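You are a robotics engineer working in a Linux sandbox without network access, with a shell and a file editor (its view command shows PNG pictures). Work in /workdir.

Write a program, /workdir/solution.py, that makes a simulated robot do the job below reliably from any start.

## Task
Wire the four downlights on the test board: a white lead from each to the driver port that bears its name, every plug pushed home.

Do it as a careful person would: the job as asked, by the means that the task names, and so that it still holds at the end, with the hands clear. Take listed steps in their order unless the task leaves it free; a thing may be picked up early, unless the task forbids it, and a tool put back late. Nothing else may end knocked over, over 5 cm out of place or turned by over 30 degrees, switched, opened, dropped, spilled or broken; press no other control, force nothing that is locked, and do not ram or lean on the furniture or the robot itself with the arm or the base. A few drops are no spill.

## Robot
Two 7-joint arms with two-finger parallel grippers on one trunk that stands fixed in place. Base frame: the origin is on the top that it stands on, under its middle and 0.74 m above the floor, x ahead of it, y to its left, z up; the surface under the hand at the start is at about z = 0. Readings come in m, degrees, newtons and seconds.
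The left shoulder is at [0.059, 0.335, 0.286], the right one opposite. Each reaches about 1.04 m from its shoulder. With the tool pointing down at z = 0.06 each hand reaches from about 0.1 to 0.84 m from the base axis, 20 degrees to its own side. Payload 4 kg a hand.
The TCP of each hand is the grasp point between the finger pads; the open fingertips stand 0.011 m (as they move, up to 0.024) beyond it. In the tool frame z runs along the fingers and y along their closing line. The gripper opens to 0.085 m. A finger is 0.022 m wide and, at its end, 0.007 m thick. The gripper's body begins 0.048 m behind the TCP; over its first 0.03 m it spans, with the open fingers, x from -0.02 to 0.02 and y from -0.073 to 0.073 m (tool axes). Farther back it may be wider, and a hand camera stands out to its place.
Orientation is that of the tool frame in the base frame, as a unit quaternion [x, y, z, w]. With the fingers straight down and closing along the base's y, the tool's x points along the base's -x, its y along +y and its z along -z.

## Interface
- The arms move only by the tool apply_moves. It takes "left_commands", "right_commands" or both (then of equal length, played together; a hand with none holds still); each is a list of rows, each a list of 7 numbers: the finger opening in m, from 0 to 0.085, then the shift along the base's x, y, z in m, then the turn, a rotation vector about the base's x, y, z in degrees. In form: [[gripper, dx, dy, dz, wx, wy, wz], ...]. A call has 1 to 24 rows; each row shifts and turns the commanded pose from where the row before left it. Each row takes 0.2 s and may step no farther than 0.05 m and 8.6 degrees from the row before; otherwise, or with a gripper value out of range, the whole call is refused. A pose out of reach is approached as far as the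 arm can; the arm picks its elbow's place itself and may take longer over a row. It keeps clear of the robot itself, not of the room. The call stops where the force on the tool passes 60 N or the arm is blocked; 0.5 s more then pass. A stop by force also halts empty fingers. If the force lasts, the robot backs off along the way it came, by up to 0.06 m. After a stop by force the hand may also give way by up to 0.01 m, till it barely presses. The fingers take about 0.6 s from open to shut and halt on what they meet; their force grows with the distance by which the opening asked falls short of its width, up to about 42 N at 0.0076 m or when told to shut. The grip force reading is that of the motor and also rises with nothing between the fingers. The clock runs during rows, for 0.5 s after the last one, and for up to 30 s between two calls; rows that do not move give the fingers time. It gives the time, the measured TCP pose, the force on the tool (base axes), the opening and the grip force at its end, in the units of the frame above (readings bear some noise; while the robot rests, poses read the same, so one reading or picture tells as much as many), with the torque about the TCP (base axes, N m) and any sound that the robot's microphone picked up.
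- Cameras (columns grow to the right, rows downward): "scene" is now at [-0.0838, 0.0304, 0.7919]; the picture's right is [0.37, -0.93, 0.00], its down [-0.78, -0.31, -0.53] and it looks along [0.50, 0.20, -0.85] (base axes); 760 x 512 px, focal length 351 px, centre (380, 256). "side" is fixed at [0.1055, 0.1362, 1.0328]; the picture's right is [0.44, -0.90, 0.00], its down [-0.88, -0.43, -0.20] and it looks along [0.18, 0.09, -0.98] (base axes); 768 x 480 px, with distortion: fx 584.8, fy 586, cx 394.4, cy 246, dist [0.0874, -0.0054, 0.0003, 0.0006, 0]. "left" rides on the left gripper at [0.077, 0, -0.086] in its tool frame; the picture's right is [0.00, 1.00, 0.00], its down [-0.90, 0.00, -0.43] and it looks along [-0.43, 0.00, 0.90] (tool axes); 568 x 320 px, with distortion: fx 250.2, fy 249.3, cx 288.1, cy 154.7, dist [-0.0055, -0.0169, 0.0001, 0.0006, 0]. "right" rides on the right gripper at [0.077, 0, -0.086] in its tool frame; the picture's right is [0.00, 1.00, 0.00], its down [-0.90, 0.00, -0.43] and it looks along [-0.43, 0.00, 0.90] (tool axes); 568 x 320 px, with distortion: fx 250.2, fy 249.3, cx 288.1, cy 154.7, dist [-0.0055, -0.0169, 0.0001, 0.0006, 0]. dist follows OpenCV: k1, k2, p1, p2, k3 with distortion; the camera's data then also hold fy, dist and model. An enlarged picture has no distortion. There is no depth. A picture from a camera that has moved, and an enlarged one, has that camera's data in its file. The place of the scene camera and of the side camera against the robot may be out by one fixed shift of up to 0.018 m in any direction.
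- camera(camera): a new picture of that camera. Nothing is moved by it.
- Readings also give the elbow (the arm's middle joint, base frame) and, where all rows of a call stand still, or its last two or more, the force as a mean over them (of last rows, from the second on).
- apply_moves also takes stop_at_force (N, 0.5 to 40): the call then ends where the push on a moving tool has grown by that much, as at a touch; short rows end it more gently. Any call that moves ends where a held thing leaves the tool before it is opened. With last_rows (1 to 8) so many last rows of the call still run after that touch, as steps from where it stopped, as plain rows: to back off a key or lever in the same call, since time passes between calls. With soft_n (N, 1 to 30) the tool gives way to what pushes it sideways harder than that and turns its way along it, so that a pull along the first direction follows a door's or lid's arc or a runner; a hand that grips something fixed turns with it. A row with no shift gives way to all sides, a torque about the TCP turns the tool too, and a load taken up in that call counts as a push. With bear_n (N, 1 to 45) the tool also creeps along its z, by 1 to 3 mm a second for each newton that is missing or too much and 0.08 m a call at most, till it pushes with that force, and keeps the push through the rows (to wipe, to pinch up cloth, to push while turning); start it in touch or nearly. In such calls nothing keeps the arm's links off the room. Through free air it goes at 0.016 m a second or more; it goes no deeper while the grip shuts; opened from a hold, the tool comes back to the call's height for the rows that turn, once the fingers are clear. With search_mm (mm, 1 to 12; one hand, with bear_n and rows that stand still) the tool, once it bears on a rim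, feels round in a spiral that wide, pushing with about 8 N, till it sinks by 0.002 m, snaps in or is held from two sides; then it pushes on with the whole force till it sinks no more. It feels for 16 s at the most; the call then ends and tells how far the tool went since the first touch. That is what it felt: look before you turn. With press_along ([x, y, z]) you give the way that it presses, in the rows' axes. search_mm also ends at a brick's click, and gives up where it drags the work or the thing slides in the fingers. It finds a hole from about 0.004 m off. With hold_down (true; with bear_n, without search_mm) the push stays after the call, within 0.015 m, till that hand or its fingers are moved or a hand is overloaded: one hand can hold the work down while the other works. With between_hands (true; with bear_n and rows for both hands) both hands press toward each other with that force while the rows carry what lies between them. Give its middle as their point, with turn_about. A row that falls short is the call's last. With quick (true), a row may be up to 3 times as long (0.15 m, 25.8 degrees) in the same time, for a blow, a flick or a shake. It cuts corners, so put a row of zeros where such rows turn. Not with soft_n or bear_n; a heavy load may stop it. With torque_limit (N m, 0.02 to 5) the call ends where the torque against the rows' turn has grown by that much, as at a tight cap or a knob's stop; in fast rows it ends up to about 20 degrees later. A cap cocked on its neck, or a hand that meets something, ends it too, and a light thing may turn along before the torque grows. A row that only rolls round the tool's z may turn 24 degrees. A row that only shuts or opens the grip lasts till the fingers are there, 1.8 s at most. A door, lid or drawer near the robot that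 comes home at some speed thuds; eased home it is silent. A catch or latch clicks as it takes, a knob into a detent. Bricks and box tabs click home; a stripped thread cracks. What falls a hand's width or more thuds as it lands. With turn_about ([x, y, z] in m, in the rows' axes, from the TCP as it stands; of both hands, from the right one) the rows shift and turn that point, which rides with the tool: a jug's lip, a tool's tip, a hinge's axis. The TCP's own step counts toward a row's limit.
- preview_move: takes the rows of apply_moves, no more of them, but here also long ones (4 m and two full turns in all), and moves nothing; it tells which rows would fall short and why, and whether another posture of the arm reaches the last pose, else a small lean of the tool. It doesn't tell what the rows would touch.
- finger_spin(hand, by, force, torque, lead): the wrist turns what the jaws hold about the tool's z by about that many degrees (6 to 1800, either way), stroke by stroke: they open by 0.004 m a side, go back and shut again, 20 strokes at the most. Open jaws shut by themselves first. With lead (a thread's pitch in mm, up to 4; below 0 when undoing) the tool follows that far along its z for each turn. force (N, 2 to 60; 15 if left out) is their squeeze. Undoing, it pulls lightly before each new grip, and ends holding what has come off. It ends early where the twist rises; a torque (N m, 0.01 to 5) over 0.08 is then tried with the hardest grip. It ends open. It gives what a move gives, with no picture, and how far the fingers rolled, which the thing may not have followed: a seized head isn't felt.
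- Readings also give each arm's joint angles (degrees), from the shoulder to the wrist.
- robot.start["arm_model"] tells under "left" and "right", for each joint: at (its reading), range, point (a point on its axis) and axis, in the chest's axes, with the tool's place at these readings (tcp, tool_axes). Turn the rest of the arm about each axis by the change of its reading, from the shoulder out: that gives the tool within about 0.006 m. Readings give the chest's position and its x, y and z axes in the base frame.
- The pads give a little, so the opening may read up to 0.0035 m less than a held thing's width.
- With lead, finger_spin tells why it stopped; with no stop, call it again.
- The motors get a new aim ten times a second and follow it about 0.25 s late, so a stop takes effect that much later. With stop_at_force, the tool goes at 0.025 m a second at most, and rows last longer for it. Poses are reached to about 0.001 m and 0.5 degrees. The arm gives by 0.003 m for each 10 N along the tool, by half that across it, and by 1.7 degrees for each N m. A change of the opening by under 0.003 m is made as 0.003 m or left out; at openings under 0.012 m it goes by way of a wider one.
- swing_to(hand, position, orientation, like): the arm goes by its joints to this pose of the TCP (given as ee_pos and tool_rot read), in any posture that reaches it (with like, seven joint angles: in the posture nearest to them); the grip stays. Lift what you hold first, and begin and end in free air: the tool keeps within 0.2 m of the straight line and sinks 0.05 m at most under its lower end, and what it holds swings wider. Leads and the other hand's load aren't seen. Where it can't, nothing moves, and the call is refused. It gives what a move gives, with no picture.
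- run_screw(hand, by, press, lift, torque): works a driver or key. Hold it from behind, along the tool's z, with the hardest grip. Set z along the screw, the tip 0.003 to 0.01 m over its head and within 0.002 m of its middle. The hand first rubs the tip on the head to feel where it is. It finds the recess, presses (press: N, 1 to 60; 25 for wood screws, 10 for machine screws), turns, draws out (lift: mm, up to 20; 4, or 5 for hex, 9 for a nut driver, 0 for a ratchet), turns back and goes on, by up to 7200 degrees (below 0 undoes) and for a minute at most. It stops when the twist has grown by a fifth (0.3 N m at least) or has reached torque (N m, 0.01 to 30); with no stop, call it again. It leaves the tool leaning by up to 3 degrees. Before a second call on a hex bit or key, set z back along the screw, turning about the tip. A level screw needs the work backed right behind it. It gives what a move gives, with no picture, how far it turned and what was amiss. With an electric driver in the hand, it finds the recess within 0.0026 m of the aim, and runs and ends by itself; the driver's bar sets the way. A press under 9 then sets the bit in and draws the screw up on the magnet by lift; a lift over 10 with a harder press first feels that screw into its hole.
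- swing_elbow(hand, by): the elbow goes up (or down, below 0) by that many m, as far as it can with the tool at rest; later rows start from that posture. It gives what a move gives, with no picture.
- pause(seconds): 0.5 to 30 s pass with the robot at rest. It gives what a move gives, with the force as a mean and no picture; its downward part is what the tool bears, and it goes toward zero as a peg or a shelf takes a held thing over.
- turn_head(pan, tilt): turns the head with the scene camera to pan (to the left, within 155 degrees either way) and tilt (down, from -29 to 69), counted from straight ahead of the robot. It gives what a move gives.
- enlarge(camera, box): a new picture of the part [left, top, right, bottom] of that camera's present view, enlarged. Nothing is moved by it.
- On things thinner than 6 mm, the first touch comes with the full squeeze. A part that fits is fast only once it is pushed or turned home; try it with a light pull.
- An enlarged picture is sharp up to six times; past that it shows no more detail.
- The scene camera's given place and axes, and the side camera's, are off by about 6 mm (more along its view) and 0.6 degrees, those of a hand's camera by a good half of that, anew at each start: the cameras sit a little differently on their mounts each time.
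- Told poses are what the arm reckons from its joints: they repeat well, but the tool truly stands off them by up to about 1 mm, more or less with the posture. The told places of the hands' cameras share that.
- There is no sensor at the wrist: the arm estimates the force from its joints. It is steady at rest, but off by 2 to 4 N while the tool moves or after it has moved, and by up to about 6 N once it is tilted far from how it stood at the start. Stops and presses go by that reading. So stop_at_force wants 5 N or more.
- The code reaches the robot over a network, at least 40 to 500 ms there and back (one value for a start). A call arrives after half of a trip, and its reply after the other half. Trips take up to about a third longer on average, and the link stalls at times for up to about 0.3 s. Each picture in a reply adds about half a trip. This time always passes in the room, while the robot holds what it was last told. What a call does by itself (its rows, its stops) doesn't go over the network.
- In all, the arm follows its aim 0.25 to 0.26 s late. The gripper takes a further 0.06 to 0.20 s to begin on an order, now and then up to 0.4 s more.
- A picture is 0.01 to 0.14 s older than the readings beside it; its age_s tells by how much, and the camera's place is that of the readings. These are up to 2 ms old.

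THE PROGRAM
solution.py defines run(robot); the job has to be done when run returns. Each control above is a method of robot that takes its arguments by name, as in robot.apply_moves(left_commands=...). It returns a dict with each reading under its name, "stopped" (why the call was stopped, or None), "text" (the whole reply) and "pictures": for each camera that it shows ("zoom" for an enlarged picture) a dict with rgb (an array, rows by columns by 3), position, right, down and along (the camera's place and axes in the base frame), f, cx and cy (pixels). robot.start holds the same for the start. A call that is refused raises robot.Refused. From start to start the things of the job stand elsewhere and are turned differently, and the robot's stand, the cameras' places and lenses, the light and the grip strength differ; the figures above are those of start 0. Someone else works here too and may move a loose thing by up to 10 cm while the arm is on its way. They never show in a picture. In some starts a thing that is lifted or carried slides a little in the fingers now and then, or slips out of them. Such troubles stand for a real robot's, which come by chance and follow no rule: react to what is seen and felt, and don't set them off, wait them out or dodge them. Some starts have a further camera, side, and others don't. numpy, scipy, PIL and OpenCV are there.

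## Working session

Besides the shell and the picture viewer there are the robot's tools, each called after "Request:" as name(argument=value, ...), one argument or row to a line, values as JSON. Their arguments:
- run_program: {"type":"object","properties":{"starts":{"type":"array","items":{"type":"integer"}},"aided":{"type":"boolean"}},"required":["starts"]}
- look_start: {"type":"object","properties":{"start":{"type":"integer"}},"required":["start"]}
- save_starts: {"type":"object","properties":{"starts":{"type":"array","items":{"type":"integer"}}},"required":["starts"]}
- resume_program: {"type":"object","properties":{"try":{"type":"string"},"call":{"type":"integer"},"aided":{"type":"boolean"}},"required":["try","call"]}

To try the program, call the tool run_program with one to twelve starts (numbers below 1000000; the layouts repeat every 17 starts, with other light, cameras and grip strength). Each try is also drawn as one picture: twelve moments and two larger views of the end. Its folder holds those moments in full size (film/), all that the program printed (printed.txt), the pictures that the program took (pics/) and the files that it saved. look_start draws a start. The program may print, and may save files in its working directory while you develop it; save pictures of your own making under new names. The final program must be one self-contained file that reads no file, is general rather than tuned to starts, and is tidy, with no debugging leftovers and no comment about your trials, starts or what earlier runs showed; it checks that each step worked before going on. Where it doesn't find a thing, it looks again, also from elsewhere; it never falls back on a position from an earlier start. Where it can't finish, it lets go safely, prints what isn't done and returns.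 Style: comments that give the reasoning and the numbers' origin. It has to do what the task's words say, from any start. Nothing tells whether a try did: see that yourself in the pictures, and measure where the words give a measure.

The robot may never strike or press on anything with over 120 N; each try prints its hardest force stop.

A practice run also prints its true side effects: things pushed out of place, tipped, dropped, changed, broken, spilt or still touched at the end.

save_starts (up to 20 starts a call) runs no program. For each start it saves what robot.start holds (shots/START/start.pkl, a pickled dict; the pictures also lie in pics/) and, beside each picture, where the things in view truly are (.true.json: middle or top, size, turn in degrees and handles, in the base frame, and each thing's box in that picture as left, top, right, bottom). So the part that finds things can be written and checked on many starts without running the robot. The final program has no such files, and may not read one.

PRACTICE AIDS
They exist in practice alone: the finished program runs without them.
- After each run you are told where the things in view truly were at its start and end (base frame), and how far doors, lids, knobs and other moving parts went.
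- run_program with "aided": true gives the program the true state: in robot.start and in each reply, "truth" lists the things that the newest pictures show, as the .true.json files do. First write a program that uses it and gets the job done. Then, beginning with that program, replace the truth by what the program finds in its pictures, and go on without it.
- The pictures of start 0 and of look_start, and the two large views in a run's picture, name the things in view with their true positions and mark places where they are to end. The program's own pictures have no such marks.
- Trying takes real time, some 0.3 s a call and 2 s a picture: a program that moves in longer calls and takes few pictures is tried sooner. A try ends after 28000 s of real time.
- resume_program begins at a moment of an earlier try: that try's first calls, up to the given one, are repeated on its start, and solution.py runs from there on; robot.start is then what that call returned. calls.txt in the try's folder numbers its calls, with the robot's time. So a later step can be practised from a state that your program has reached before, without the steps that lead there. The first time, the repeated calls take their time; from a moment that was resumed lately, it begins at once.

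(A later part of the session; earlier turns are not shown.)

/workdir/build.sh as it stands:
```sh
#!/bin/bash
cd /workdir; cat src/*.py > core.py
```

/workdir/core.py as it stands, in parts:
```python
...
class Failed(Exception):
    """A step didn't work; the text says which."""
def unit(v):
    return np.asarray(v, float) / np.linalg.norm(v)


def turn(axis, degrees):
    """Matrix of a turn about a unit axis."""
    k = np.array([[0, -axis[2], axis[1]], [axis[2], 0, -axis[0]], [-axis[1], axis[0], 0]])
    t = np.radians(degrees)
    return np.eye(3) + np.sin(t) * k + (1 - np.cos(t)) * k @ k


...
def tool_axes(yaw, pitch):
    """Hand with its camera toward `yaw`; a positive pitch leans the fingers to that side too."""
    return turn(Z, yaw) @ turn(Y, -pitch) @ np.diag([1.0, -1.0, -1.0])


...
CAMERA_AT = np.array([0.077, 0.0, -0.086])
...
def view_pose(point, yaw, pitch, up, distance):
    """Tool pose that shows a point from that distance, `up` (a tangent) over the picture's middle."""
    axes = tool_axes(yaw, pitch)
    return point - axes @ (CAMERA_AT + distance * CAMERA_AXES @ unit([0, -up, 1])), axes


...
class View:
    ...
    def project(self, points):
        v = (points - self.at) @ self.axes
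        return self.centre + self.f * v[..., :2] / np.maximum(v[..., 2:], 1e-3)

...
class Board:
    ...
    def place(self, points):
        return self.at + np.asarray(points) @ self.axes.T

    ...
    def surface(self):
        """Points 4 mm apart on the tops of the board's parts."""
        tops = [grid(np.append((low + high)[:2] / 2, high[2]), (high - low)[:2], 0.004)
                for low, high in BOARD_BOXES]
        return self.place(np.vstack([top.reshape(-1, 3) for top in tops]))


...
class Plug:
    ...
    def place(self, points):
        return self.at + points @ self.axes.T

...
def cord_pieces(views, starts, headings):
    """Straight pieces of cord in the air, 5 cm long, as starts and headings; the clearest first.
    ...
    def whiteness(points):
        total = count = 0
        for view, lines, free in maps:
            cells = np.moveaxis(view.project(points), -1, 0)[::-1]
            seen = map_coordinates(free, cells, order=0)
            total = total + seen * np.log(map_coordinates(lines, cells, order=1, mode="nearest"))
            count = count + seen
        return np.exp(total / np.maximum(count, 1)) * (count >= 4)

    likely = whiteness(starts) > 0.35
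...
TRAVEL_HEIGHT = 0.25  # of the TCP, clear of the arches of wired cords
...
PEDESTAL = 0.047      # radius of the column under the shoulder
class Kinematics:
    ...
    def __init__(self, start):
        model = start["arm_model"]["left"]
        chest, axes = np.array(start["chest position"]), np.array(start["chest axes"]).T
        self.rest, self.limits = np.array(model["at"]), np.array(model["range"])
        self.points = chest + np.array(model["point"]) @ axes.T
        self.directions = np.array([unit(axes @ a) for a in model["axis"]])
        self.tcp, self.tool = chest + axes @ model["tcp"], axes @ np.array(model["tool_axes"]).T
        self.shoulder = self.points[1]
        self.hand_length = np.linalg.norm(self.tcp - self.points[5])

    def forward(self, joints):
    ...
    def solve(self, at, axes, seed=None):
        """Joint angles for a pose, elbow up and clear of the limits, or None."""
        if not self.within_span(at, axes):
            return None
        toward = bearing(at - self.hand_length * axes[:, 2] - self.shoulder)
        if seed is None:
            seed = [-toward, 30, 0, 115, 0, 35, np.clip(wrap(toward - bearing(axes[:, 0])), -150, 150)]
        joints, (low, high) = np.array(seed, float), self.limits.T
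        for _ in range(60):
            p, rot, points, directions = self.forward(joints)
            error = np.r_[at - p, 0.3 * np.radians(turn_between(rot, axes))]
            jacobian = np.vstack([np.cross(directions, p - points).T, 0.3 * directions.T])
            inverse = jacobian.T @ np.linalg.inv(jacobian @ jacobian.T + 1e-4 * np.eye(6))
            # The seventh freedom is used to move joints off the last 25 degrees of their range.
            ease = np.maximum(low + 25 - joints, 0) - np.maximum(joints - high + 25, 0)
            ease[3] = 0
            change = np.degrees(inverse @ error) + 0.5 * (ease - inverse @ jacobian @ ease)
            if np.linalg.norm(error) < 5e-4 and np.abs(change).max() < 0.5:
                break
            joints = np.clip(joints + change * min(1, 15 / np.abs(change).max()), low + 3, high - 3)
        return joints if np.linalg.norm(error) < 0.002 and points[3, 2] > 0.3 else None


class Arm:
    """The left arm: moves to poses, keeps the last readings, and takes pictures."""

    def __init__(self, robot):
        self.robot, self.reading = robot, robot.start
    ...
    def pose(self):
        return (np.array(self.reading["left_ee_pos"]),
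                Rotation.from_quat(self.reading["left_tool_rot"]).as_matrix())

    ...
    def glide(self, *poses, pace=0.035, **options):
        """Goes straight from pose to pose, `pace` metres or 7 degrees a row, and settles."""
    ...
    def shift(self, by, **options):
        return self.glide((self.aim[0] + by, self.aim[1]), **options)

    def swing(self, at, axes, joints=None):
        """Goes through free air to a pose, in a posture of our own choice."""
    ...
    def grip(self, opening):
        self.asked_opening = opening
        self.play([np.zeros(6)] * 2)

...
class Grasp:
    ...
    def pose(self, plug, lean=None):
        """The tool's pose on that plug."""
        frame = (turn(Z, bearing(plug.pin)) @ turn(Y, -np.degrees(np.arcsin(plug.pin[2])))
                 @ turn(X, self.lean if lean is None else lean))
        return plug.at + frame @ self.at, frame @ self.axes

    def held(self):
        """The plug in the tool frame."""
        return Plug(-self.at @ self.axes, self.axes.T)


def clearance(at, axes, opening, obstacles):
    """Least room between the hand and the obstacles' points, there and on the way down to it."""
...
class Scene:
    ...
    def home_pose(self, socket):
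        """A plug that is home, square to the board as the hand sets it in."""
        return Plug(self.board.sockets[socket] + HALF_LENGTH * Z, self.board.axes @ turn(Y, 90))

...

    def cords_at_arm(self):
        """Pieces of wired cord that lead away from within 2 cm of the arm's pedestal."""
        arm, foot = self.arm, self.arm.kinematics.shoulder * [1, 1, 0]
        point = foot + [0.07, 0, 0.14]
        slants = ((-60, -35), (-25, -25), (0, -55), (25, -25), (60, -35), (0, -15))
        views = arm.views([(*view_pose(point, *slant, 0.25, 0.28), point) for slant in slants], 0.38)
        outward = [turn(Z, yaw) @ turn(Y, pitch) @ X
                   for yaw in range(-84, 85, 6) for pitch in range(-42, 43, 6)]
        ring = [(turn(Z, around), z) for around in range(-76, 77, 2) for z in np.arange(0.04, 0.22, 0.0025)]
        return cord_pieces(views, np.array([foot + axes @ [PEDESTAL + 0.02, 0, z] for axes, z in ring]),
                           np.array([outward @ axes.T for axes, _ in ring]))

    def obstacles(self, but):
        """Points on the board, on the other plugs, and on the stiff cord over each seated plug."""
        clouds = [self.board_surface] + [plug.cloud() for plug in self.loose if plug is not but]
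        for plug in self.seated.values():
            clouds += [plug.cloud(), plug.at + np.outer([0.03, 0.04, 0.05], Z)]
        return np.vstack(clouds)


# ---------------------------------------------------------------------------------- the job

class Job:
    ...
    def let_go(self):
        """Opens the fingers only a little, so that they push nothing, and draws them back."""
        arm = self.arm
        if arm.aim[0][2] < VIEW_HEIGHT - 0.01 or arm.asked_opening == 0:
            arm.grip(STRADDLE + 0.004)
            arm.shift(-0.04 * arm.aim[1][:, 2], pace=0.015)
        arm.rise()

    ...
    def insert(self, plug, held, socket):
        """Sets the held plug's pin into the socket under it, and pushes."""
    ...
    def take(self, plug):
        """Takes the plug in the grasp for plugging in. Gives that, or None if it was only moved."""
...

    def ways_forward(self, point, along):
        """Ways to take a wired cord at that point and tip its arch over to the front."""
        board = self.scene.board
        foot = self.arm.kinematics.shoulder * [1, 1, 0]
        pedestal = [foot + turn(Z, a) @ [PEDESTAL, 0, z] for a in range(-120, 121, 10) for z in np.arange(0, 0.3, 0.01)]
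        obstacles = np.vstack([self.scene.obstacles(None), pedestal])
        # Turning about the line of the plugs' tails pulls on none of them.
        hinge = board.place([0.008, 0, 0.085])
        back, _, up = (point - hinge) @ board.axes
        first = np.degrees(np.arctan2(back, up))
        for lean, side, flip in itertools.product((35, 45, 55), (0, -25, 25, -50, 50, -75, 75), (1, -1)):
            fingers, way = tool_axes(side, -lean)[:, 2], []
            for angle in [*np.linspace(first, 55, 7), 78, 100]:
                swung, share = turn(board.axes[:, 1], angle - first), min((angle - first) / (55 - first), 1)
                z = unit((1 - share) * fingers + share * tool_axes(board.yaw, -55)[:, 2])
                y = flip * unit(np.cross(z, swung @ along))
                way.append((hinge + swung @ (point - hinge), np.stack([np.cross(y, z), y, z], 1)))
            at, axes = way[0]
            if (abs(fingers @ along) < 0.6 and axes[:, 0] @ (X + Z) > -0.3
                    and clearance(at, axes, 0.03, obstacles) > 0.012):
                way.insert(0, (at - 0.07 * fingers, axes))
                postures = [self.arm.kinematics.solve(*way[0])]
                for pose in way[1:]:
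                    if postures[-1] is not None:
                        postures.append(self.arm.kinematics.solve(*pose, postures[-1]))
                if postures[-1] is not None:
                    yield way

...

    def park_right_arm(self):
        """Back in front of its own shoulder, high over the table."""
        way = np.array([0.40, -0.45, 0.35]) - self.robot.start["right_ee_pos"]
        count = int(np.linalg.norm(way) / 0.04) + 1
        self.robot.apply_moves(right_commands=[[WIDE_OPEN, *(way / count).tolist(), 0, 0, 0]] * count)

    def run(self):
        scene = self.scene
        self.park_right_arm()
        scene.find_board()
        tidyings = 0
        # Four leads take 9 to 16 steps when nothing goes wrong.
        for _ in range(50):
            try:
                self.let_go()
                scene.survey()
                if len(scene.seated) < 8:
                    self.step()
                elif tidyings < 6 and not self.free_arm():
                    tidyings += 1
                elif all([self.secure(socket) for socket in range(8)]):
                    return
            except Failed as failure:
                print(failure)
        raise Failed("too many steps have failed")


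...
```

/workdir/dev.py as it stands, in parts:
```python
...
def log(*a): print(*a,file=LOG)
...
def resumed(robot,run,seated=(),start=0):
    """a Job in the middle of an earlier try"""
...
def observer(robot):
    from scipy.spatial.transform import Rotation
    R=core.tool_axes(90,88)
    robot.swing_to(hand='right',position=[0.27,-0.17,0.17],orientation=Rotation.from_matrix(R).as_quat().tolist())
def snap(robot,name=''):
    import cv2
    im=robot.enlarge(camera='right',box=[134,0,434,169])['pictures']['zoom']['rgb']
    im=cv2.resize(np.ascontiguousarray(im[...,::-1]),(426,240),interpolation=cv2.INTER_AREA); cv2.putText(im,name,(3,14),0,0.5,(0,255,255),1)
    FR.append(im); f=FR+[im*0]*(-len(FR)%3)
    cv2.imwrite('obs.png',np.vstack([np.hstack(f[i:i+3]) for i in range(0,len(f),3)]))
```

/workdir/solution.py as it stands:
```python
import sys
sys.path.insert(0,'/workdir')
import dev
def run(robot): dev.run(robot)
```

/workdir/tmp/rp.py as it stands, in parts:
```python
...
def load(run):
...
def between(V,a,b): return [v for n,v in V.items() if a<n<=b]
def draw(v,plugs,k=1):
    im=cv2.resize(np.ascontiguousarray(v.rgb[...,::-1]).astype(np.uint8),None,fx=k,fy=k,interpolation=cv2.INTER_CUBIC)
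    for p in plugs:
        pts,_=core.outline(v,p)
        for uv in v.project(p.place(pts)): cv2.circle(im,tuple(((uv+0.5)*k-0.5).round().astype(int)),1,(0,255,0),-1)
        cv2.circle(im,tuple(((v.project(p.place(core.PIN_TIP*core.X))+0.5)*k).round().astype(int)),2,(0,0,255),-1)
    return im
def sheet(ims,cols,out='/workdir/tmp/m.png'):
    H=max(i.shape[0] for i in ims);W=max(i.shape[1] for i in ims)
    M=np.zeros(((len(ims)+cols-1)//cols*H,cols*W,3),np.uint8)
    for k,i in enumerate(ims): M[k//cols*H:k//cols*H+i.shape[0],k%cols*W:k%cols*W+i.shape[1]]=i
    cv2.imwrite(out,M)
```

View /workdir/tmp/m.png

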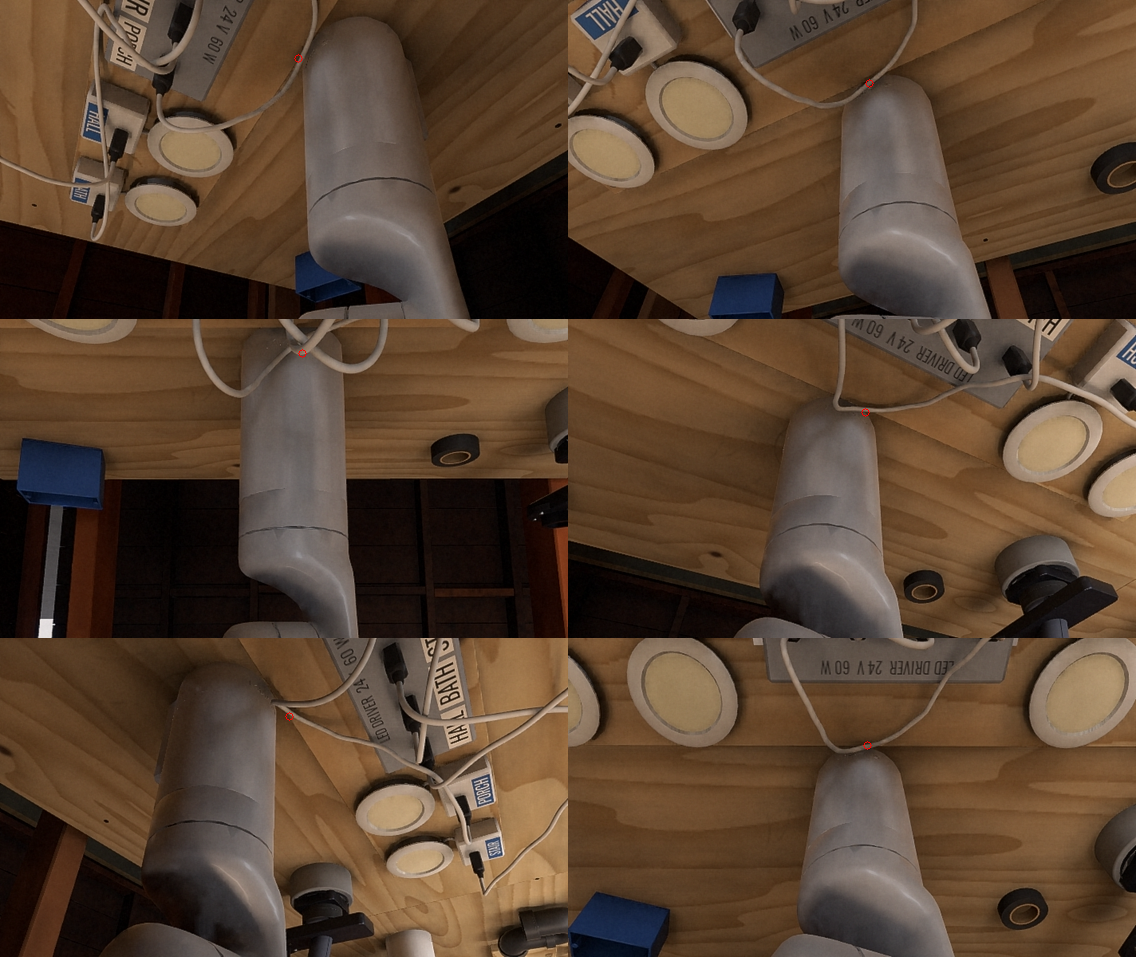

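```bash
cd /workdir && cat > tmp/low.py <<'E'
import sys; sys.path.insert(0,'/workdir/tmp')
from rp import *
from core import *
V,b=load('028_start54')
class R: pass
r=R(); r.start=pickle.load(open('/workdir/shots/3/start.pkl','rb'))
job=Job(r); sc=job.scene; sc.board=b; sc.board_surface=b.surface()
for k in range(8): sc.seated[k]=sc.home_pose(k)
for a,e in ((463,475),(487,500),(500,512)):
    vs=between(V,a,e)[-6:]
    job.arm.views=lambda *a,vs=vs: vs
    P=sc.cords_at_arm()
    print([(p.round(3),h.round(2)) for p,h in P])
start,heading=P[0]
foot = job.arm.kinematics.shoulder * [1, 1, 0]; print(job.arm.kinematics.shoulder)
pedestal = [foot + turn(Z, a) @ [PEDESTAL, 0, z] for a in range(-120, 121, 10) for z in np.arange(0, 0.3, 0.01)]
obstacles = np.vstack([sc.obstacles(None), pedestal])
for out in (0.0,0.015,0.03,0.05):
  point=start+out*heading; along=heading; res=[]
  for lean, side, flip in itertools.product((25,35, 45, 55,65), range(-100,101,25), (1, -1)):
    z=tool_axes(side,-lean)[:,2]; y=flip*unit(np.cross(z,along)); axes=np.stack([np.cross(y,z),y,z],1)
    if abs(z@along)>0.7 or axes[:,0]@(X+Z)<-0.3: continue
    if job.arm.kinematics.solve(point,axes) is None: continue
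    res.append((round(clearance(point,axes,0.03,obstacles),4),round(clearance(point-0.012*z,axes,0.024,obstacles),4),lean,side,flip,round(z@along,2)))
  print(out,point,[tuple(map(float,x)) for x in sorted(res,reverse=True)[:6]])
E
python tmp/low.py
```

```text
[(array([0.099, 0.39 , 0.165]), array([0.2 , 0.96, 0.21])), (array([0.087, 0.397, 0.15 ]), array([0.48, 0.65, 0.59])), (array([0.113, 0.377, 0.175]), array([-0.48,  0.77, -0.41])), (array([0.124, 0.354, 0.068]), array([0.71, 0.2 , 0.67])), (array([0.125, 0.322, 0.15 ]), array([ 0.65, -0.73, -0.21])), (array([0.121, 0.308, 0.04 ]), array([ 0.5 , -0.86,  0.1 ]))]
[(array([0.125, 0.349, 0.065]), array([0.71, 0.23, 0.67])), (array([0.125, 0.322, 0.045]), array([ 0.  , -0.74, -0.67]))]
[(array([0.125, 0.349, 0.065]), array([0.71, 0.23, 0.67])), (array([0.125, 0.322, 0.045]), array([ 0.  , -0.74, -0.67]))]
[0.0599 0.3355 0.2858]
0.0 [0.1254 0.3494 0.065 ] [(-0.0061, -0.0029, 65.0, 75.0, 1.0, -0.65), (-0.0092, -0.0146, 55.0, -50.0, 1.0, -0.61), (-0.0114, -0.0078, 65.0, 100.0, 1.0, -0.38), (-0.0123, -0.0084, 65.0, -75.0, 1.0, -0.25), (-0.0159, -0.0172, 65.0, -100.0, 1.0, 0.03), (-0.0179, -0.0121, 55.0, 100.0, 1.0, -0.47)]
0.015 [0.136  0.3529 0.075 ] [(-0.0044, 0.0027, 65.0, 75.0, 1.0, -0.65), (-0.006, -0.0109, 45.0, -50.0, 1.0, -0.67), (-0.0075, -0.0097, 55.0, -50.0, 1.0, -0.61), (-0.008, -0.0022, 65.0, 100.0, 1.0, -0.38), (-0.0091, -0.0072, 65.0, -75.0, 1.0, -0.25), (-0.0106, -0.0057, 55.0, 100.0, 1.0, -0.47)]
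0.03 [0.1466 0.3563 0.0851] [(0.0, 0.0099, 65.0, 75.0, 1.0, -0.65), (-0.0019, 0.0042, 65.0, 100.0, 1.0, -0.38), (-0.0046, -0.0072, 45.0, -50.0, 1.0, -0.67), (-0.0051, -0.0019, 55.0, 100.0, 1.0, -0.47), (-0.007, -0.0052, 55.0, -50.0, 1.0, -0.61), (-0.0086, -0.0086, 55.0, -75.0, 1.0, -0.35)]
0.05 [0.1608 0.3609 0.0985] [(0.0077, 0.0147, 65.0, 100.0, 1.0, -0.38), (0.0074, 0.0112, 65.0, 75.0, 1.0, -0.65), (0.0036, 0.0084, 55.0, 100.0, 1.0, -0.47), (-0.0074, -0.0029, 45.0, -50.0, 1.0, -0.67), (-0.0078, -0.0077, 55.0, -50.0, 1.0, -0.61), (-0.0113, -0.009, 65.0, -50.0, 1.0, -0.54)]
```

```bash
cd /workdir && grep -h "pieces" runs/028_*/log.txt | grep -v "pieces 0" ; grep -c "pieces" runs/028_*/log.txt; for s in 51 52; do python lg.py 028_start$s; done
```

```text
  pieces 5 [[0.099, 0.281, 0.103], [0.118, 0.302, 0.183]] @ 414
  pieces 5 [[0.098, 0.281, 0.125], [0.092, 0.277, 0.17]] @ 583
  pieces 2 [[0.108, 0.289, 0.135], [0.094, 0.277, 0.128]] @ 412
  pieces 4 [[0.097, 0.389, 0.163], [0.085, 0.396, 0.148]] @ 475
  pieces 1 [[0.124, 0.323, 0.045]] @ 500
  pieces 1 [[0.124, 0.323, 0.045]] @ 512
  pieces 1 [[0.124, 0.323, 0.045]] @ 524
  pieces 1 [[0.124, 0.325, 0.045]] @ 536
  pieces 1 [[0.124, 0.325, 0.045]] @ 548
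  pieces 2 [[0.105, 0.384, 0.15], [0.114, 0.373, 0.165]] @ 443
  pieces 2 [[0.1, 0.281, 0.135], [0.086, 0.273, 0.123]] @ 420
  pieces 3 [[0.104, 0.286, 0.193], [0.126, 0.34, 0.173]] @ 410
  pieces 3 [[0.087, 0.274, 0.165], [0.101, 0.283, 0.178]] @ 398
  pieces 1 [[0.113, 0.377, 0.158]] @ 472
runs/028_start50/log.txt:2
runs/028_start51/log.txt:1
runs/028_start52/log.txt:2
runs/028_start53/log.txt:2
runs/028_start54/log.txt:6
runs/028_start55/log.txt:0
runs/028_start56/log.txt:2
runs/028_start57/log.txt:2
runs/028_start58/log.txt:2
runs/028_start59/log.txt:2
runs/028_start60/log.txt:2
runs/028_start61/log.txt:1
TUG mv (0.284,0.047 h-90) (0.323,-0.034 h-90) @78 t0 c1 l-16 |S17 *[?]0.315,0.474 h77 P[(1, 0.512), (0, 0.511), (2, 0.508)] |S12
 mv (0.328,0.032 h-84) (0.383,0.066 h-90) @183 t0 c1 l-8 LEAN btw15.1/err[0.6, 0.2, 3.4] btw8.1/err[1.8, 0.3, 4.3] btw7.0/err[1.3, 0.3, 4.3] <FAILED lean_over the plug doesn't lie still @ 199> |S17 *[9]0.384,-0.063 h-89
 mv (0.278,0.430 h84 p-11) (0.362,0.376 h90) @277 shove (0.278,0.430 h84 p-11) @277 |S17 *[13]0.276,0.433 h88
 mv (0.405,0.189 h-55) (0.403,0.186 h-90) @519 t0 c1 LEAN btw4.2 IN (0.403,0.182 h-90) 5 @535 snap HAND [-7.7 0.3 0. ] true-est [-1.1 -0.9 -2.5] tilt 3 @ 541 gap-0.5 |S0
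 mv (0.292,-0.031 h-92) (0.313,-0.014 h-90) @74 t0 c1 {79 stopped in row 5: FORCE z 0.0297} <FAILED close_at the fingers came down on something @ 79> |S13
 mv (0.292,-0.031 h-92) (0.313,-0.014 h-90) @99 t0 c1 f-0.008 LEAN IN (0.313,-0.016 h-90) 1 @113 {118 went: [0.0, 0.0013, -0.0029] z 0.0739} snap gap-0.3 |S16 *[5]0.311,0.492 h82
 mv (0.310,0.493 h82) (0.363,0.386 h90) @147 t0 c1 l-8 LEAN btw19.0 btw10.8 btw6.7 <FAILED lean_over the plug doesn't lie still @ 163> |S13
 mv (0.365,0.424 h67) (0.363,0.386 h90) @219 t20 c1 LEAN btw15.3 btw12.8 btw9.0 <FAILED lean_over the plug doesn't lie still @ 235> |S13
 shove (0.365,0.422 h66) @255 |S17
 mv (0.325,0.564 h87) (0.403,0.596 h90) @333 t20 c1 LEAN IN (0.403,0.598 h90) 2 @347 HAND [ 0.1 0.2 -0. ] true-est [-4.1 0.2 -0.6] tilt 6 @ 350 {352 went: [0.0016, 0.0003, -0.0042] z 0.0734} HAND [-1.2 0.2 0. ] true-est [-4.4 -0.1 0.1] tilt 4 @ 353 snap gap-0.6 |S16 *[24]0.345,0.066 h-80
```

```bash
cd /workdir && cp -r src tmp/src_bak2 && python - <<'E'
import re
s=open('src/h_job.py').read()
a=s.index('    def ways_forward'); b=s.index('    def park_right_arm')
s=s[:a]+'''    def arc_forward(self, point, along, fingers, flip):
        """Poses that take a cord at that point and tip its arch over to the front.

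        `along` is the cord's direction there, `fingers` the hand's, and `flip` the way round that
        the hand is held. The first pose stands 7 cm off the cord.
        """
        board = self.scene.board
        # Turning about the line of the plugs' tails pulls on none of them.
        hinge = board.place([0.008, 0, 0.085])
        back, _, up = (point - hinge) @ board.axes
        first, poses = np.degrees(np.arctan2(back, up)), []
        for angle in [*np.linspace(first, 55, 7), 78, 100]:
            # The fingers end up pointing at the sockets, so that the cord slides off their tips.
            share = min((angle - first) / (55 - first), 1)
            swung = turn(board.axes[:, 1], angle - first)
            z = unit((1 - share) * fingers + share * tool_axes(board.yaw, -55)[:, 2])
            y = flip * unit(np.cross(z, swung @ along))
            poses.append((hinge + swung @ (point - hinge), np.stack([np.cross(y, z), y, z], 1)))
        return [(point - 0.07 * fingers, poses[0][1])] + poses

    def way_forward(self, pieces):
        """An arc for one of those pieces of cord that the arm can follow, or None."""
        kinematics = self.arm.kinematics
        pedestal = [kinematics.foot + turn(Z, around) @ [PEDESTAL, 0, z]
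                    for around in range(-120, 121, 10) for z in np.arange(0, 0.3, 0.01)]
        obstacles = np.vstack([self.scene.obstacles(None), pedestal])
        # A cord that sags behind the driver leaves little room, and is reached only from the side.
        for room, (start, along), out, lean, side, flip in itertools.product(
                (0.012, 0.004), pieces, (0.03, 0.05), (35, 45, 55, 65),
                sorted(range(-100, 101, 25), key=abs), (1, -1)):
            fingers = tool_axes(side, -lean)[:, 2]
            if abs(fingers @ along) > 0.67:
                continue
            way = self.arc_forward(start + out * along, along, fingers, flip)
            camera_up = way[0][1][:, 0] @ (X + Z) > -0.3
            if (camera_up and all(clearance(*pose, 0.03, obstacles) > room for pose in way[1::-1])
                    and all(clearance(*pose, 0, obstacles) > 0.004 for pose in way[2:])
                    and kinematics.follows(way)):
                return way
        return None

    def free_arm(self, pieces):
        """Tips the arch of a cord that has fallen back against the arm over to the front."""
        arm, way = self.arm, self.way_forward(pieces)
        if way is None:
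            raise Failed("a cord that lies against the arm is out of reach")
        before, onto, *swung = way
        arm.swing(np.append(before[0][:2], max(before[0][2] + 0.07, TRAVEL_HEIGHT)), before[1])
        arm.asked_opening = 0.03
        if arm.glide(before) and arm.glide(onto, pace=0.01, stop_at_force=10):
            arm.grip(0.0)
            # The cord springs back part of the way, so it is bent well over and held there.
            if arm.glide(*swung, pace=0.02, stop_at_force=8):
                self.robot.pause(seconds=5)
                arm.glide(swung[-2], swung[-3], stop_at_force=8)
            arm.grip(0.03)
            arm.shift(-0.03 * arm.aim[1][:, 2], pace=0.01, stop_at_force=8)

'''+s[b:]
s=s.replace('''                elif tidyings < 6 and not self.free_arm():
                    tidyings += 1
''','''                elif tidyings < 6 and (pieces := scene.cords_at_arm()):
                    tidyings += 1
                    self.free_arm(pieces)
''')
s=s.replace('''        arm, foot = self.arm, self.arm.kinematics.shoulder * [1, 1, 0]
''','''        arm, foot = self.arm, self.arm.kinematics.foot
''')
open('src/h_job.py','w').write(s)
s=open('src/f_arm.py').read()
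s=s.replace('''        self.shoulder = self.points[1]
''','''        self.shoulder = self.points[1]
        self.foot = self.shoulder * [1, 1, 0]
''')
s=s.replace('''        return joints if np.linalg.norm(error) < 0.002 and points[3, 2] > 0.3 else None
''','''        return joints if np.linalg.norm(error) < 0.002 and points[3, 2] > 0.3 else None

    def follows(self, poses):
        """Whether the arm gets from each of those poses to the next."""
        joints = None
        return all((joints := self.solve(*pose, joints)) is not None for pose in poses)
''')
open('src/f_arm.py','w').write(s)
E
./build.sh; cat > tmp/low.py <<'E'
import sys,time; sys.path.insert(0,'/workdir/tmp')
from rp import *
from core import *
class R: pass
for run in sys.argv[1:]:
    V,b=load(run); n=int(run.split('start')[1])
    r=R(); r.start=pickle.load(open(f'/workdir/shots/{n%17}/start.pkl','rb'))
    job=Job(r); sc=job.scene; sc.board=b; sc.board_surface=b.surface()
    for k in range(8): sc.seated[k]=sc.home_pose(k)
    for e in re.findall(r'pieces .* @ (\d+)',open(f'/workdir/runs/{run}/log.txt').read())[:2]:
        vs=between(V,0,int(e))[-6:]
        job.arm.views=lambda *a,vs=vs: vs
        P=sc.cords_at_arm(); t=time.time()
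        if not P: print(run,e,'none'); continue
        w=job.way_forward(P)
        print(run,e,len(P),None if w is None else (w[1][0].round(3),w[1][1][:,2].round(2),w[-1][0].round(3)),round(time.time()-t,1))
E
python tmp/low.py 028_start5{0,2,3,4,6,7,8,9} 028_start60
```

```text
028_start50 414 4 (array([0.113, 0.26 , 0.085]), array([-0.37,  0.44, -0.82]), array([0.326, 0.259, 0.066])) 0.1
028_start50 440 none
028_start52 583 5 (array([0.075, 0.242, 0.115]), array([-0.37,  0.44, -0.82]), array([0.367, 0.242, 0.059])) 0.2
028_start52 608 none
028_start53 412 2 (array([0.077, 0.247, 0.117]), array([-0.37,  0.44, -0.82]), array([0.367, 0.246, 0.059])) 0.2
028_start53 437 none
028_start54 475 6 (array([0.105, 0.418, 0.171]), array([-0.57,  0.  , -0.82]), array([0.364, 0.419, 0.06 ])) 0.0
028_start54 500 2 (array([0.161, 0.361, 0.098]), array([ 0.16, -0.89, -0.42]), array([0.283, 0.361, 0.075])) 1.6
028_start56 443 3 (array([0.113, 0.409, 0.14 ]), array([-0.57,  0.  , -0.82]), array([0.339, 0.409, 0.064])) 0.0
028_start56 469 none
028_start57 420 2 (array([0.076, 0.251, 0.122]), array([-0.64,  0.3 , -0.71]), array([0.367, 0.25 , 0.059])) 0.1
028_start57 445 none
028_start58 410 3 (array([0.112, 0.255, 0.195]), array([-0.57,  0.  , -0.82]), array([0.374, 0.255, 0.058])) 0.0
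028_start58 434 none
028_start59 398 3 (array([0.096, 0.245, 0.174]), array([-0.57,  0.  , -0.82]), array([0.373, 0.245, 0.058])) 0.0
028_start59 422 none
028_start60 472 1 (array([0.125, 0.401, 0.17 ]), array([-0.57,  0.  , -0.82]), array([0.343, 0.401, 0.064])) 0.0
028_start60 497 none
```

```bash
cd /workdir && cat > tmp/exp_free.py <<'E'
import sys,os
sys.path.insert(0,'/workdir')
import dev,core,numpy as np
from core import *
S=int(os.getcwd().split('start')[-1])
def body(robot):
    job=dev.resumed(robot,PLAN[S],range(8),S); arm,scene=job.arm,job.scene; board=scene.board
    dev.observer(robot); dev.snap(robot,'before')
    h=arm.grip
    def k(*a,**kw):
        r=h(*a,**kw); dev.log('grip',a,arm.opening,arm.pose[0]); dev.snap(robot,'grip'); return r
    arm.grip=k
    for n in range(4):
        p=scene.cords_at_arm(); dev.log('pieces',[(a.round(3),h.round(2)) for a,h in p])
        if not p: break
        try: job.free_arm(p)
        except Failed: pass
        job.let_go(); dev.snap(robot,f'after {n}')
def run(robot): dev.run(robot,body)
E
(echo "PLAN={54:'028_start54'}"; cat tmp/exp_free.py) > solution.py; sed -n 498,503p runs/028_start54/calls.txt | cut -c1-150
```

```text
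498 885.9 s enlarge
499 888.7 s apply_moves
500 888.8 s enlarge
501 892.7 s apply_moves
502 892.9 s enlarge
503 895.0 s apply_moves
```

Request:
resume_program(
  try="028_start54",
  call=500,
  aided=true,
)

```text
start 54: the program ran to its end; ended at 978 s after 56 calls; force stops 0; side effects: none; picture: runs/029_start54/film.png
truly, at the start (base frame, m): light lead middle [0.423, 0.413, 0.003]; lead plug middle [0.421, 0.157, 0.007], turned 41.0 degrees; lead plug middle [0.425, 0.668, 0.007], turned 76.0 degrees; light lead middle [0.346, 0.21, 0.003]; lead plug middle [0.322, -0.04, 0.007], turned 37.0 degrees; lead plug middle [0.393, 0.456, 0.007], turned -39.0 degrees; light lead middle [0.361, 0.319, 0.003]; lead plug middle [0.369, 0.064, 0.007], turned -174.0 degrees; lead plug middle [0.35, 0.574, 0.007], turned 137.0 degrees; light lead middle [0.299, 0.318, 0.003]; lead plug middle [0.3, 0.063, 0.007], turned 68.0 degrees; lead plug middle [0.299, 0.574, 0.007], turned 143.0 degrees
truly, at the end (base frame, m): light lead middle [0.238, 0.428, 0.075]; lead plug middle [0.213, 0.287, 0.058], turned -180.0 degrees; lead plug middle [0.231, 0.6, 0.055], turned 4.0 degrees; light lead middle [0.276, 0.192, 0.104]; lead plug middle [0.23, 0.02, 0.054], turned 178.0 degrees; lead plug middle [0.213, 0.333, 0.059], turned 1.0 degrees; light lead middle [0.2, 0.295, 0.085]; lead plug middle [0.23, 0.14, 0.054], turned 173.0 degrees; lead plug middle [0.214, 0.379, 0.059], turned -6.0 degrees; light lead middle [0.298, 0.375, 0.108]; lead plug middle [0.213, 0.241, 0.058], turned 179.0 degrees; lead plug middle [0.23, 0.48, 0.054], turned -1.0 degrees; drain trap middle [0.305, -0.355, 0.029], turned 0.0 degrees
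```

```bash
cd /workdir && grep -v "^      #" runs/029_start54/log.txt | cut -c1-250
```

```text
  board [0.2135 0.3101 0.0003] 0.07756981107048729 {0: 6, 1: 7, 2: 4, 3: 5, 6: 0, 7: 1, 4: 2, 5: 3} [-0.0019 -0.0022 -0.0024  0.0016  0.0014 -0.0041]
  pieces 1 [[0.125, 0.322, 0.045]] @ 15
pieces [(array([0.125, 0.322, 0.045]), array([ 0.  , -0.74, -0.67]))]
> free_arm [[[[0.1254 0.3216 0.045 ] [ 0.     -0.7431 -0.6691]]]] @ 15 910.5
FAILED free_arm a cord that lies against the arm is out of reach @ 15
  pieces 2 [[0.125, 0.349, 0.065], [0.125, 0.322, 0.045]] @ 28
pieces [(array([0.125, 0.349, 0.065]), array([0.71, 0.23, 0.67])), (array([0.125, 0.322, 0.045]), array([ 0.  , -0.74, -0.67]))]
> free_arm [[[[0.1254 0.3494 0.065 ] [0.7068 0.2296 0.6691]] [[0.1254 0.3216 0.045 ] [ 0.     -0.7431 -0.6691]]]] @ 28 928.0
grip (0.0,) 0.0016 [0.1609 0.3612 0.0987]
    ! # 34 stopped in row 21: the force on the tool changed by as much as was asked; the commanded pose now lies on the row's line, as far along as the tool got z 0.1251
grip (0.03,) 0.0296 [0.2588 0.3611 0.1244]
grip (0.025,) 0.0244 [0.2875 0.3634 0.1435]
grip (0.085,) 0.0848 [0.175  0.2573 0.3062]
  pieces 0 [] @ 56
pieces []
real 137 calls 56
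```

View /workdir/runs/029_start54/obs.png

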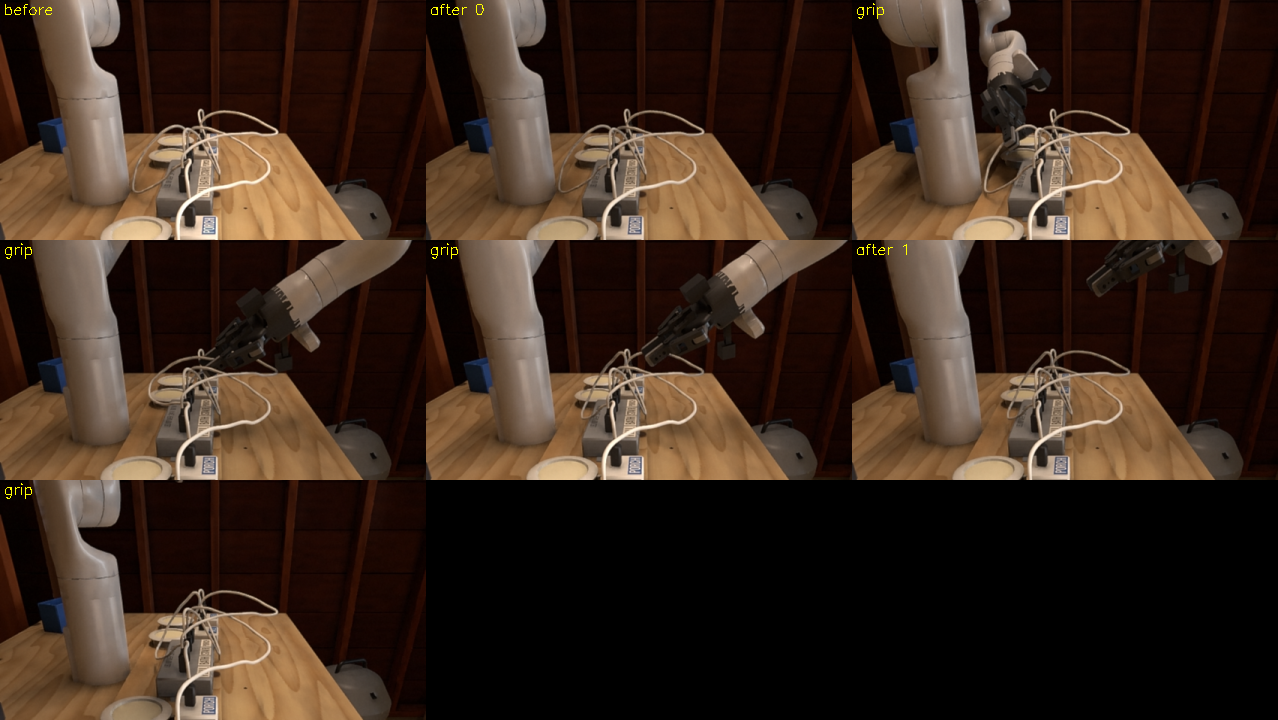

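```bash
cd /workdir && python - <<'E'
s=open('src/h_job.py').read()
a=s.index('    def cords_at_arm'); b=s.index('    def obstacles')
s=s[:a]+'''    def cords_at_arm(self):
        """Pieces of wired cord about the arm's pedestal, if one comes within 2 cm of it."""
        arm, foot = self.arm, self.arm.kinematics.foot
        point = foot + [0.07, 0, 0.12]
        slants = ((-60, -35), (-25, -25), (0, -55), (25, -25), (60, -35), (0, -15))
        views = arm.views([(*view_pose(point, *slant, 0.2, 0.28), point) for slant in slants], 0.38)
        outward = np.array([turn(Z, yaw) @ turn(Y, pitch) @ X
                            for yaw in range(-84, 85, 6) for pitch in range(-54, 55, 6)])
        ring = [(turn(Z, around), z) for around in range(-76, 77, 2)
                for z in np.arange(0.015, 0.22, 0.0025)]
        headings = np.array([outward @ axes.T for axes, _ in ring])

        def leading_from(gap):
            starts = np.array([foot + axes @ [PEDESTAL + gap, 0, z] for axes, z in ring])
            return cord_pieces(views, starts, headings)

        # The nearest pieces tell that a cord is there; farther out it may be easier to take.
        near = leading_from(0.02)
        return near and near + leading_from(0.035) + leading_from(0.05)

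'''+s[b:]
open('src/h_job.py','w').write(s)
E
./build.sh; cat > tmp/low.py <<'E'
import sys,time; sys.path.insert(0,'/workdir/tmp')
from rp import *
from core import *
class R: pass
def one(run):
    out=[]
    V,b=load(run); n=int(run.split('start')[1])
    r=R(); r.start=pickle.load(open(f'/workdir/shots/{n%17}/start.pkl','rb'))
    job=Job(r); sc=job.scene; sc.board=b; sc.board_surface=b.surface()
    for k in range(8): sc.seated[k]=sc.home_pose(k)
    for k,e in re.findall(r'pieces (\d+) .* @ (\d+)',open(f'/workdir/runs/{run}/log.txt').read()):
        vs=between(V,0,int(e))[-6:]
        job.arm.views=lambda *a,vs=vs: vs
        t=time.time(); P=sc.cords_at_arm(); t1=time.time()-t
        if not P: out.append(f'{run} {e} was {k} none'); continue
        w=job.way_forward(P)
        out.append(f'{run} {e} was {k} now {len(P)} {P[0][0].round(3)} {None if w is None else (w[1][0].round(3).tolist(),w[1][1][:,2].round(2).tolist())} {t1:.1f} {time.time()-t:.1f}')
    return '\n'.join(out)
from multiprocessing import Pool
with Pool(4) as p:
    for o in p.map(one,sys.argv[1:]): print(o)
E
nproc; python tmp/low.py 028_start5{0,1,2,3,4,6,7,8,9} 028_start6{0,1} 029_start54
```

```text
2
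028_start50 414 was 5 now 11 [0.118 0.306 0.185] ([0.12, 0.277, 0.176], [-0.57, 0.0, -0.82]) 4.9 4.9
028_start50 440 was 0 none
028_start51 561 was 0 none
028_start52 583 was 5 now 18 [0.101 0.284 0.125] ([0.075, 0.242, 0.115], [-0.37, 0.44, -0.82]) 4.4 4.7
028_start52 608 was 0 now 1 [0.103 0.285 0.015] None 2.0 3.6
028_start53 412 was 2 now 8 [0.104 0.286 0.132] ([0.077, 0.247, 0.117], [-0.37, 0.44, -0.82]) 2.1 2.3
028_start53 437 was 0 none
028_start54 475 was 4 now 22 [0.099 0.39  0.165] ([0.105, 0.418, 0.171], [-0.57, 0.0, -0.82]) 7.3 7.3
028_start54 500 was 1 now 7 [0.119 0.304 0.02 ] ([0.176, 0.364, 0.113], [0.14, -0.81, -0.57]) 2.8 6.4
028_start54 512 was 1 now 7 [0.119 0.304 0.02 ] ([0.176, 0.364, 0.113], [0.14, -0.81, -0.57]) 2.5 4.5
028_start54 524 was 1 now 7 [0.119 0.304 0.02 ] ([0.176, 0.364, 0.113], [0.14, -0.81, -0.57]) 1.6 3.4
028_start54 536 was 1 now 7 [0.119 0.304 0.02 ] ([0.176, 0.364, 0.113], [0.14, -0.81, -0.57]) 1.7 3.4
028_start54 548 was 1 now 7 [0.119 0.304 0.02 ] ([0.176, 0.364, 0.113], [0.14, -0.81, -0.57]) 1.6 3.3
028_start56 443 was 2 now 6 [0.108 0.382 0.152] ([0.113, 0.409, 0.14], [-0.57, 0.0, -0.82]) 4.8 4.9
028_start56 469 was 0 none
028_start57 420 was 2 now 8 [0.106 0.287 0.137] ([0.076, 0.251, 0.122], [-0.64, 0.3, -0.71]) 3.2 3.4
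028_start57 445 was 0 none
028_start58 410 was 3 now 9 [0.104 0.284 0.195] ([0.112, 0.255, 0.195], [-0.57, 0.0, -0.82]) 3.3 3.3
028_start58 434 was 0 none
028_start59 398 was 3 now 13 [0.09  0.273 0.167] ([0.096, 0.245, 0.174], [-0.57, 0.0, -0.82]) 5.5 5.6
028_start59 422 was 0 none
028_start60 472 was 1 now 15 [0.113 0.377 0.157] ([0.125, 0.401, 0.17], [-0.57, 0.0, -0.82]) 7.6 7.6
028_start60 497 was 0 none
028_start61 465 was 0 none
029_start54 15 was 1 now 7 [0.119 0.304 0.02 ] ([0.176, 0.364, 0.113], [0.14, -0.81, -0.57]) 2.7 4.7
029_start54 28 was 2 now 7 [0.119 0.304 0.02 ] ([0.176, 0.364, 0.113], [0.14, -0.81, -0.57]) 1.4 3.2
029_start54 56 was 0 none
```

```bash
cd /workdir && cat > tmp/v2.py <<'E'
import sys,time; sys.path.insert(0,'/workdir/tmp')
from rp import *
from core import *
class R: pass
run,e=sys.argv[1],int(sys.argv[2])
V,b=load(run); n=int(run.split('start')[1])
r=R(); r.start=pickle.load(open(f'/workdir/shots/{n%17}/start.pkl','rb'))
job=Job(r); sc=job.scene; sc.board=b
vs=between(V,0,e)[-6:]
job.arm.views=lambda *a,vs=vs: vs
P=sc.cords_at_arm(); print([(p.round(3),h.round(2)) for p,h in P][:8])
ims=[]
for v in vs:
    im=draw(v,[])
    for p,h in P:
        a,c=v.project(p).astype(int),v.project(p+0.05*h).astype(int); cv2.circle(im,tuple(a),3,(0,0,255),1); cv2.circle(im,tuple(c),2,(0,255,0),1)
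    ims.append(cv2.resize(im,None,fx=0.75,fy=0.75,interpolation=cv2.INTER_AREA))
sheet(ims,3)
E
python tmp/v2.py 028_start52 608
```

```text
[(array([0.103, 0.285, 0.015]), array([-0.35, -0.48, -0.81]))]
```

View /workdir/tmp/m.png

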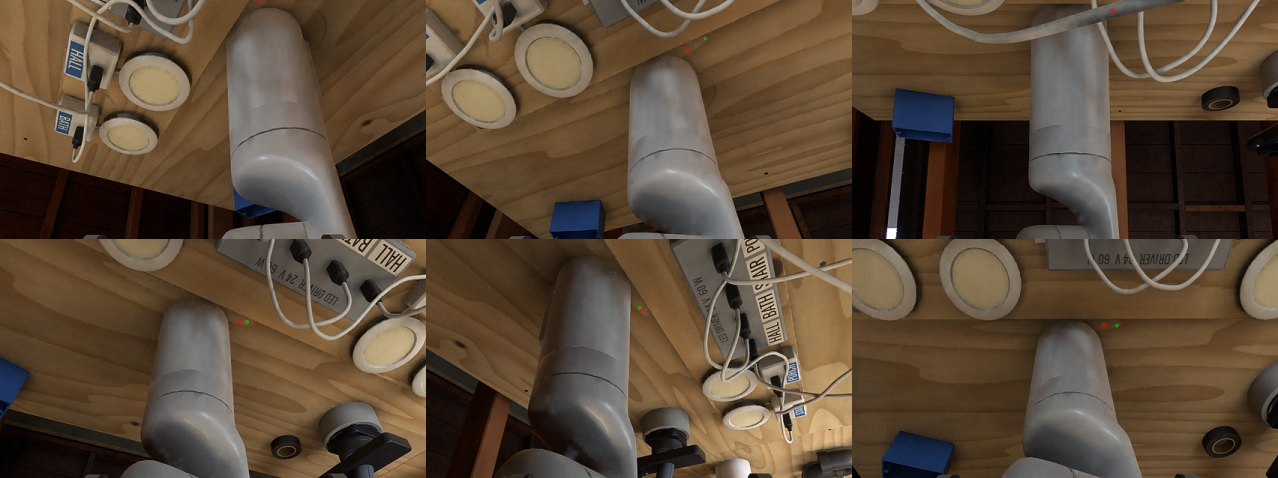

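```bash
cd /workdir && python - <<'E'
s=open('src/h_job.py').read()
s=s.replace("point = foot + [0.07, 0, 0.12]","point = foot + [0.07, 0, 0.14]").replace("view_pose(point, *slant, 0.2, 0.28)","view_pose(point, *slant, 0.25, 0.28)")
open('src/h_job.py','w').write(s)
s=open('src/e_plug.py').read()
s=s.replace("""        return np.exp(total / np.maximum(count, 1)) * (count >= 4)
""","""        # What lies in the table's plane is the wood's grain.
        return np.exp(total / np.maximum(count, 1)) * (count >= 4) * (points[..., 2] > 0.01)
""")
open('src/e_plug.py','w').write(s)
E
./build.sh; python - <<'E'
import sys; sys.path.insert(0,'/workdir')
from core import *
np.set_printoptions(precision=3,suppress=True)
p=np.array([0.13,0.335,0.14])
for sl in ((-60, -35), (-25, -25), (0, -55), (25, -25), (60, -35), (0, -15)):
    at,ax=view_pose(p,*sl,0.25,0.28); print(sl,at,at+ax@CAMERA_AT)
E
python tmp/low.py 028_start5{2,4}; python lg.py 028_start52 140 260; grep -n "between\|lean_over" runs/028_start52/log.txt | sed -n 3,16p | cut -c1-200
```

```text
(-60, -35) [0.175 0.257 0.307] [0.232 0.159 0.333]
(-25, -25) [0.185 0.31  0.32 ] [0.281 0.265 0.365]
(0, -55) [0.272 0.335 0.266] [0.387 0.335 0.252]
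(25, -25) [0.185 0.36  0.32 ] [0.281 0.405 0.365]
(60, -35) [0.175 0.413 0.307] [0.232 0.511 0.333]
(0, -15) [0.158 0.335 0.328] [0.255 0.335 0.391]
028_start52 583 was 5 now 18 [0.101 0.284 0.125] ([0.075, 0.242, 0.115], [-0.37, 0.44, -0.82]) 2.6 2.7
028_start52 608 was 0 none
028_start54 475 was 4 now 22 [0.099 0.39  0.165] ([0.105, 0.418, 0.171], [-0.57, 0.0, -0.82]) 4.1 4.1
028_start54 500 was 1 now 7 [0.119 0.304 0.02 ] ([0.176, 0.364, 0.113], [0.14, -0.81, -0.57]) 1.4 3.3
028_start54 512 was 1 now 7 [0.119 0.304 0.02 ] ([0.176, 0.364, 0.113], [0.14, -0.81, -0.57]) 1.6 3.4
028_start54 524 was 1 now 7 [0.119 0.304 0.02 ] ([0.176, 0.364, 0.113], [0.14, -0.81, -0.57]) 1.6 3.6
028_start54 536 was 1 now 6 [0.119 0.304 0.02 ] ([0.176, 0.364, 0.113], [0.14, -0.81, -0.57]) 1.8 2.9
028_start54 548 was 1 now 6 [0.119 0.304 0.02 ] ([0.176, 0.364, 0.113], [0.14, -0.81, -0.57]) 1.6 2.7
 mv (0.310,0.493 h82) (0.363,0.386 h90) @147 t0 c1 l-8 LEAN btw19.0 btw10.8 btw6.7 <FAILED lean_over the plug doesn't lie still @ 163> |S13
 mv (0.365,0.424 h67) (0.363,0.386 h90) @219 t20 c1 LEAN btw15.3 btw12.8 btw9.0 <FAILED lean_over the plug doesn't lie still @ 235> |S13
 shove (0.365,0.422 h66) @255
87:  > lean_over [G(t0 c1 l0 f-0.008 u0.001) G(t45 c1 l0 f0.001 u0.0005)] @ 108 167.3
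90:    between [ 1.4  0.1 -0. ] 1.00 true-est [ 1.2 -0.4  0.6] tilt 90 @ 111
127:    between [-0.7 -1.  -0.1] 0.99 true-est [-0.2  0.2  2. ] tilt 90 @ 150
134:  > lean_over [G(t0 c1 l-8 f0 u0.001) G(t45 c1 l0 f0.001 u0.0005)] @ 156 263.8
137:    between [19.  -6.2 -0. ] 1.00 true-est [ 0.1 -1.8  0.7] tilt 90 @ 159
139:    between [10.8 -4.  -0. ] 1.00 true-est [ 0.3 -1.6  0.7] tilt 90 @ 161
141:    between [ 6.7 -2.1 -0. ] 1.00 true-est [ 0.2 -1.3  0.6] tilt 90 @ 163
142:FAILED lean_over the plug doesn't lie still @ 163
162:    between [ 0.3 -0.2 -0.1] 0.87 true-est [-0.3 -0.3  1.3] tilt 90 @ 186
169:  > lean_over [G(t0 c1 l-8 f0 u0.001) G(t45 c1 l0 f0.001 u0.0005)] @ 192 323.6
172:    between [17.7 -5.8 -0. ] 1.00 true-est [ 0.5 -1.5  0.7] tilt 90 @ 195
174:    between [12.2 -3.  -0. ] 1.00 true-est [ 0.3 -1.7  0.7] tilt 90 @ 197
176:    between [ 9.2 -2.5 -0. ] 1.00 true-est [ 0.8 -1.9  0.6] tilt 90 @ 199
177:FAILED lean_over the plug doesn't lie still @ 199
```

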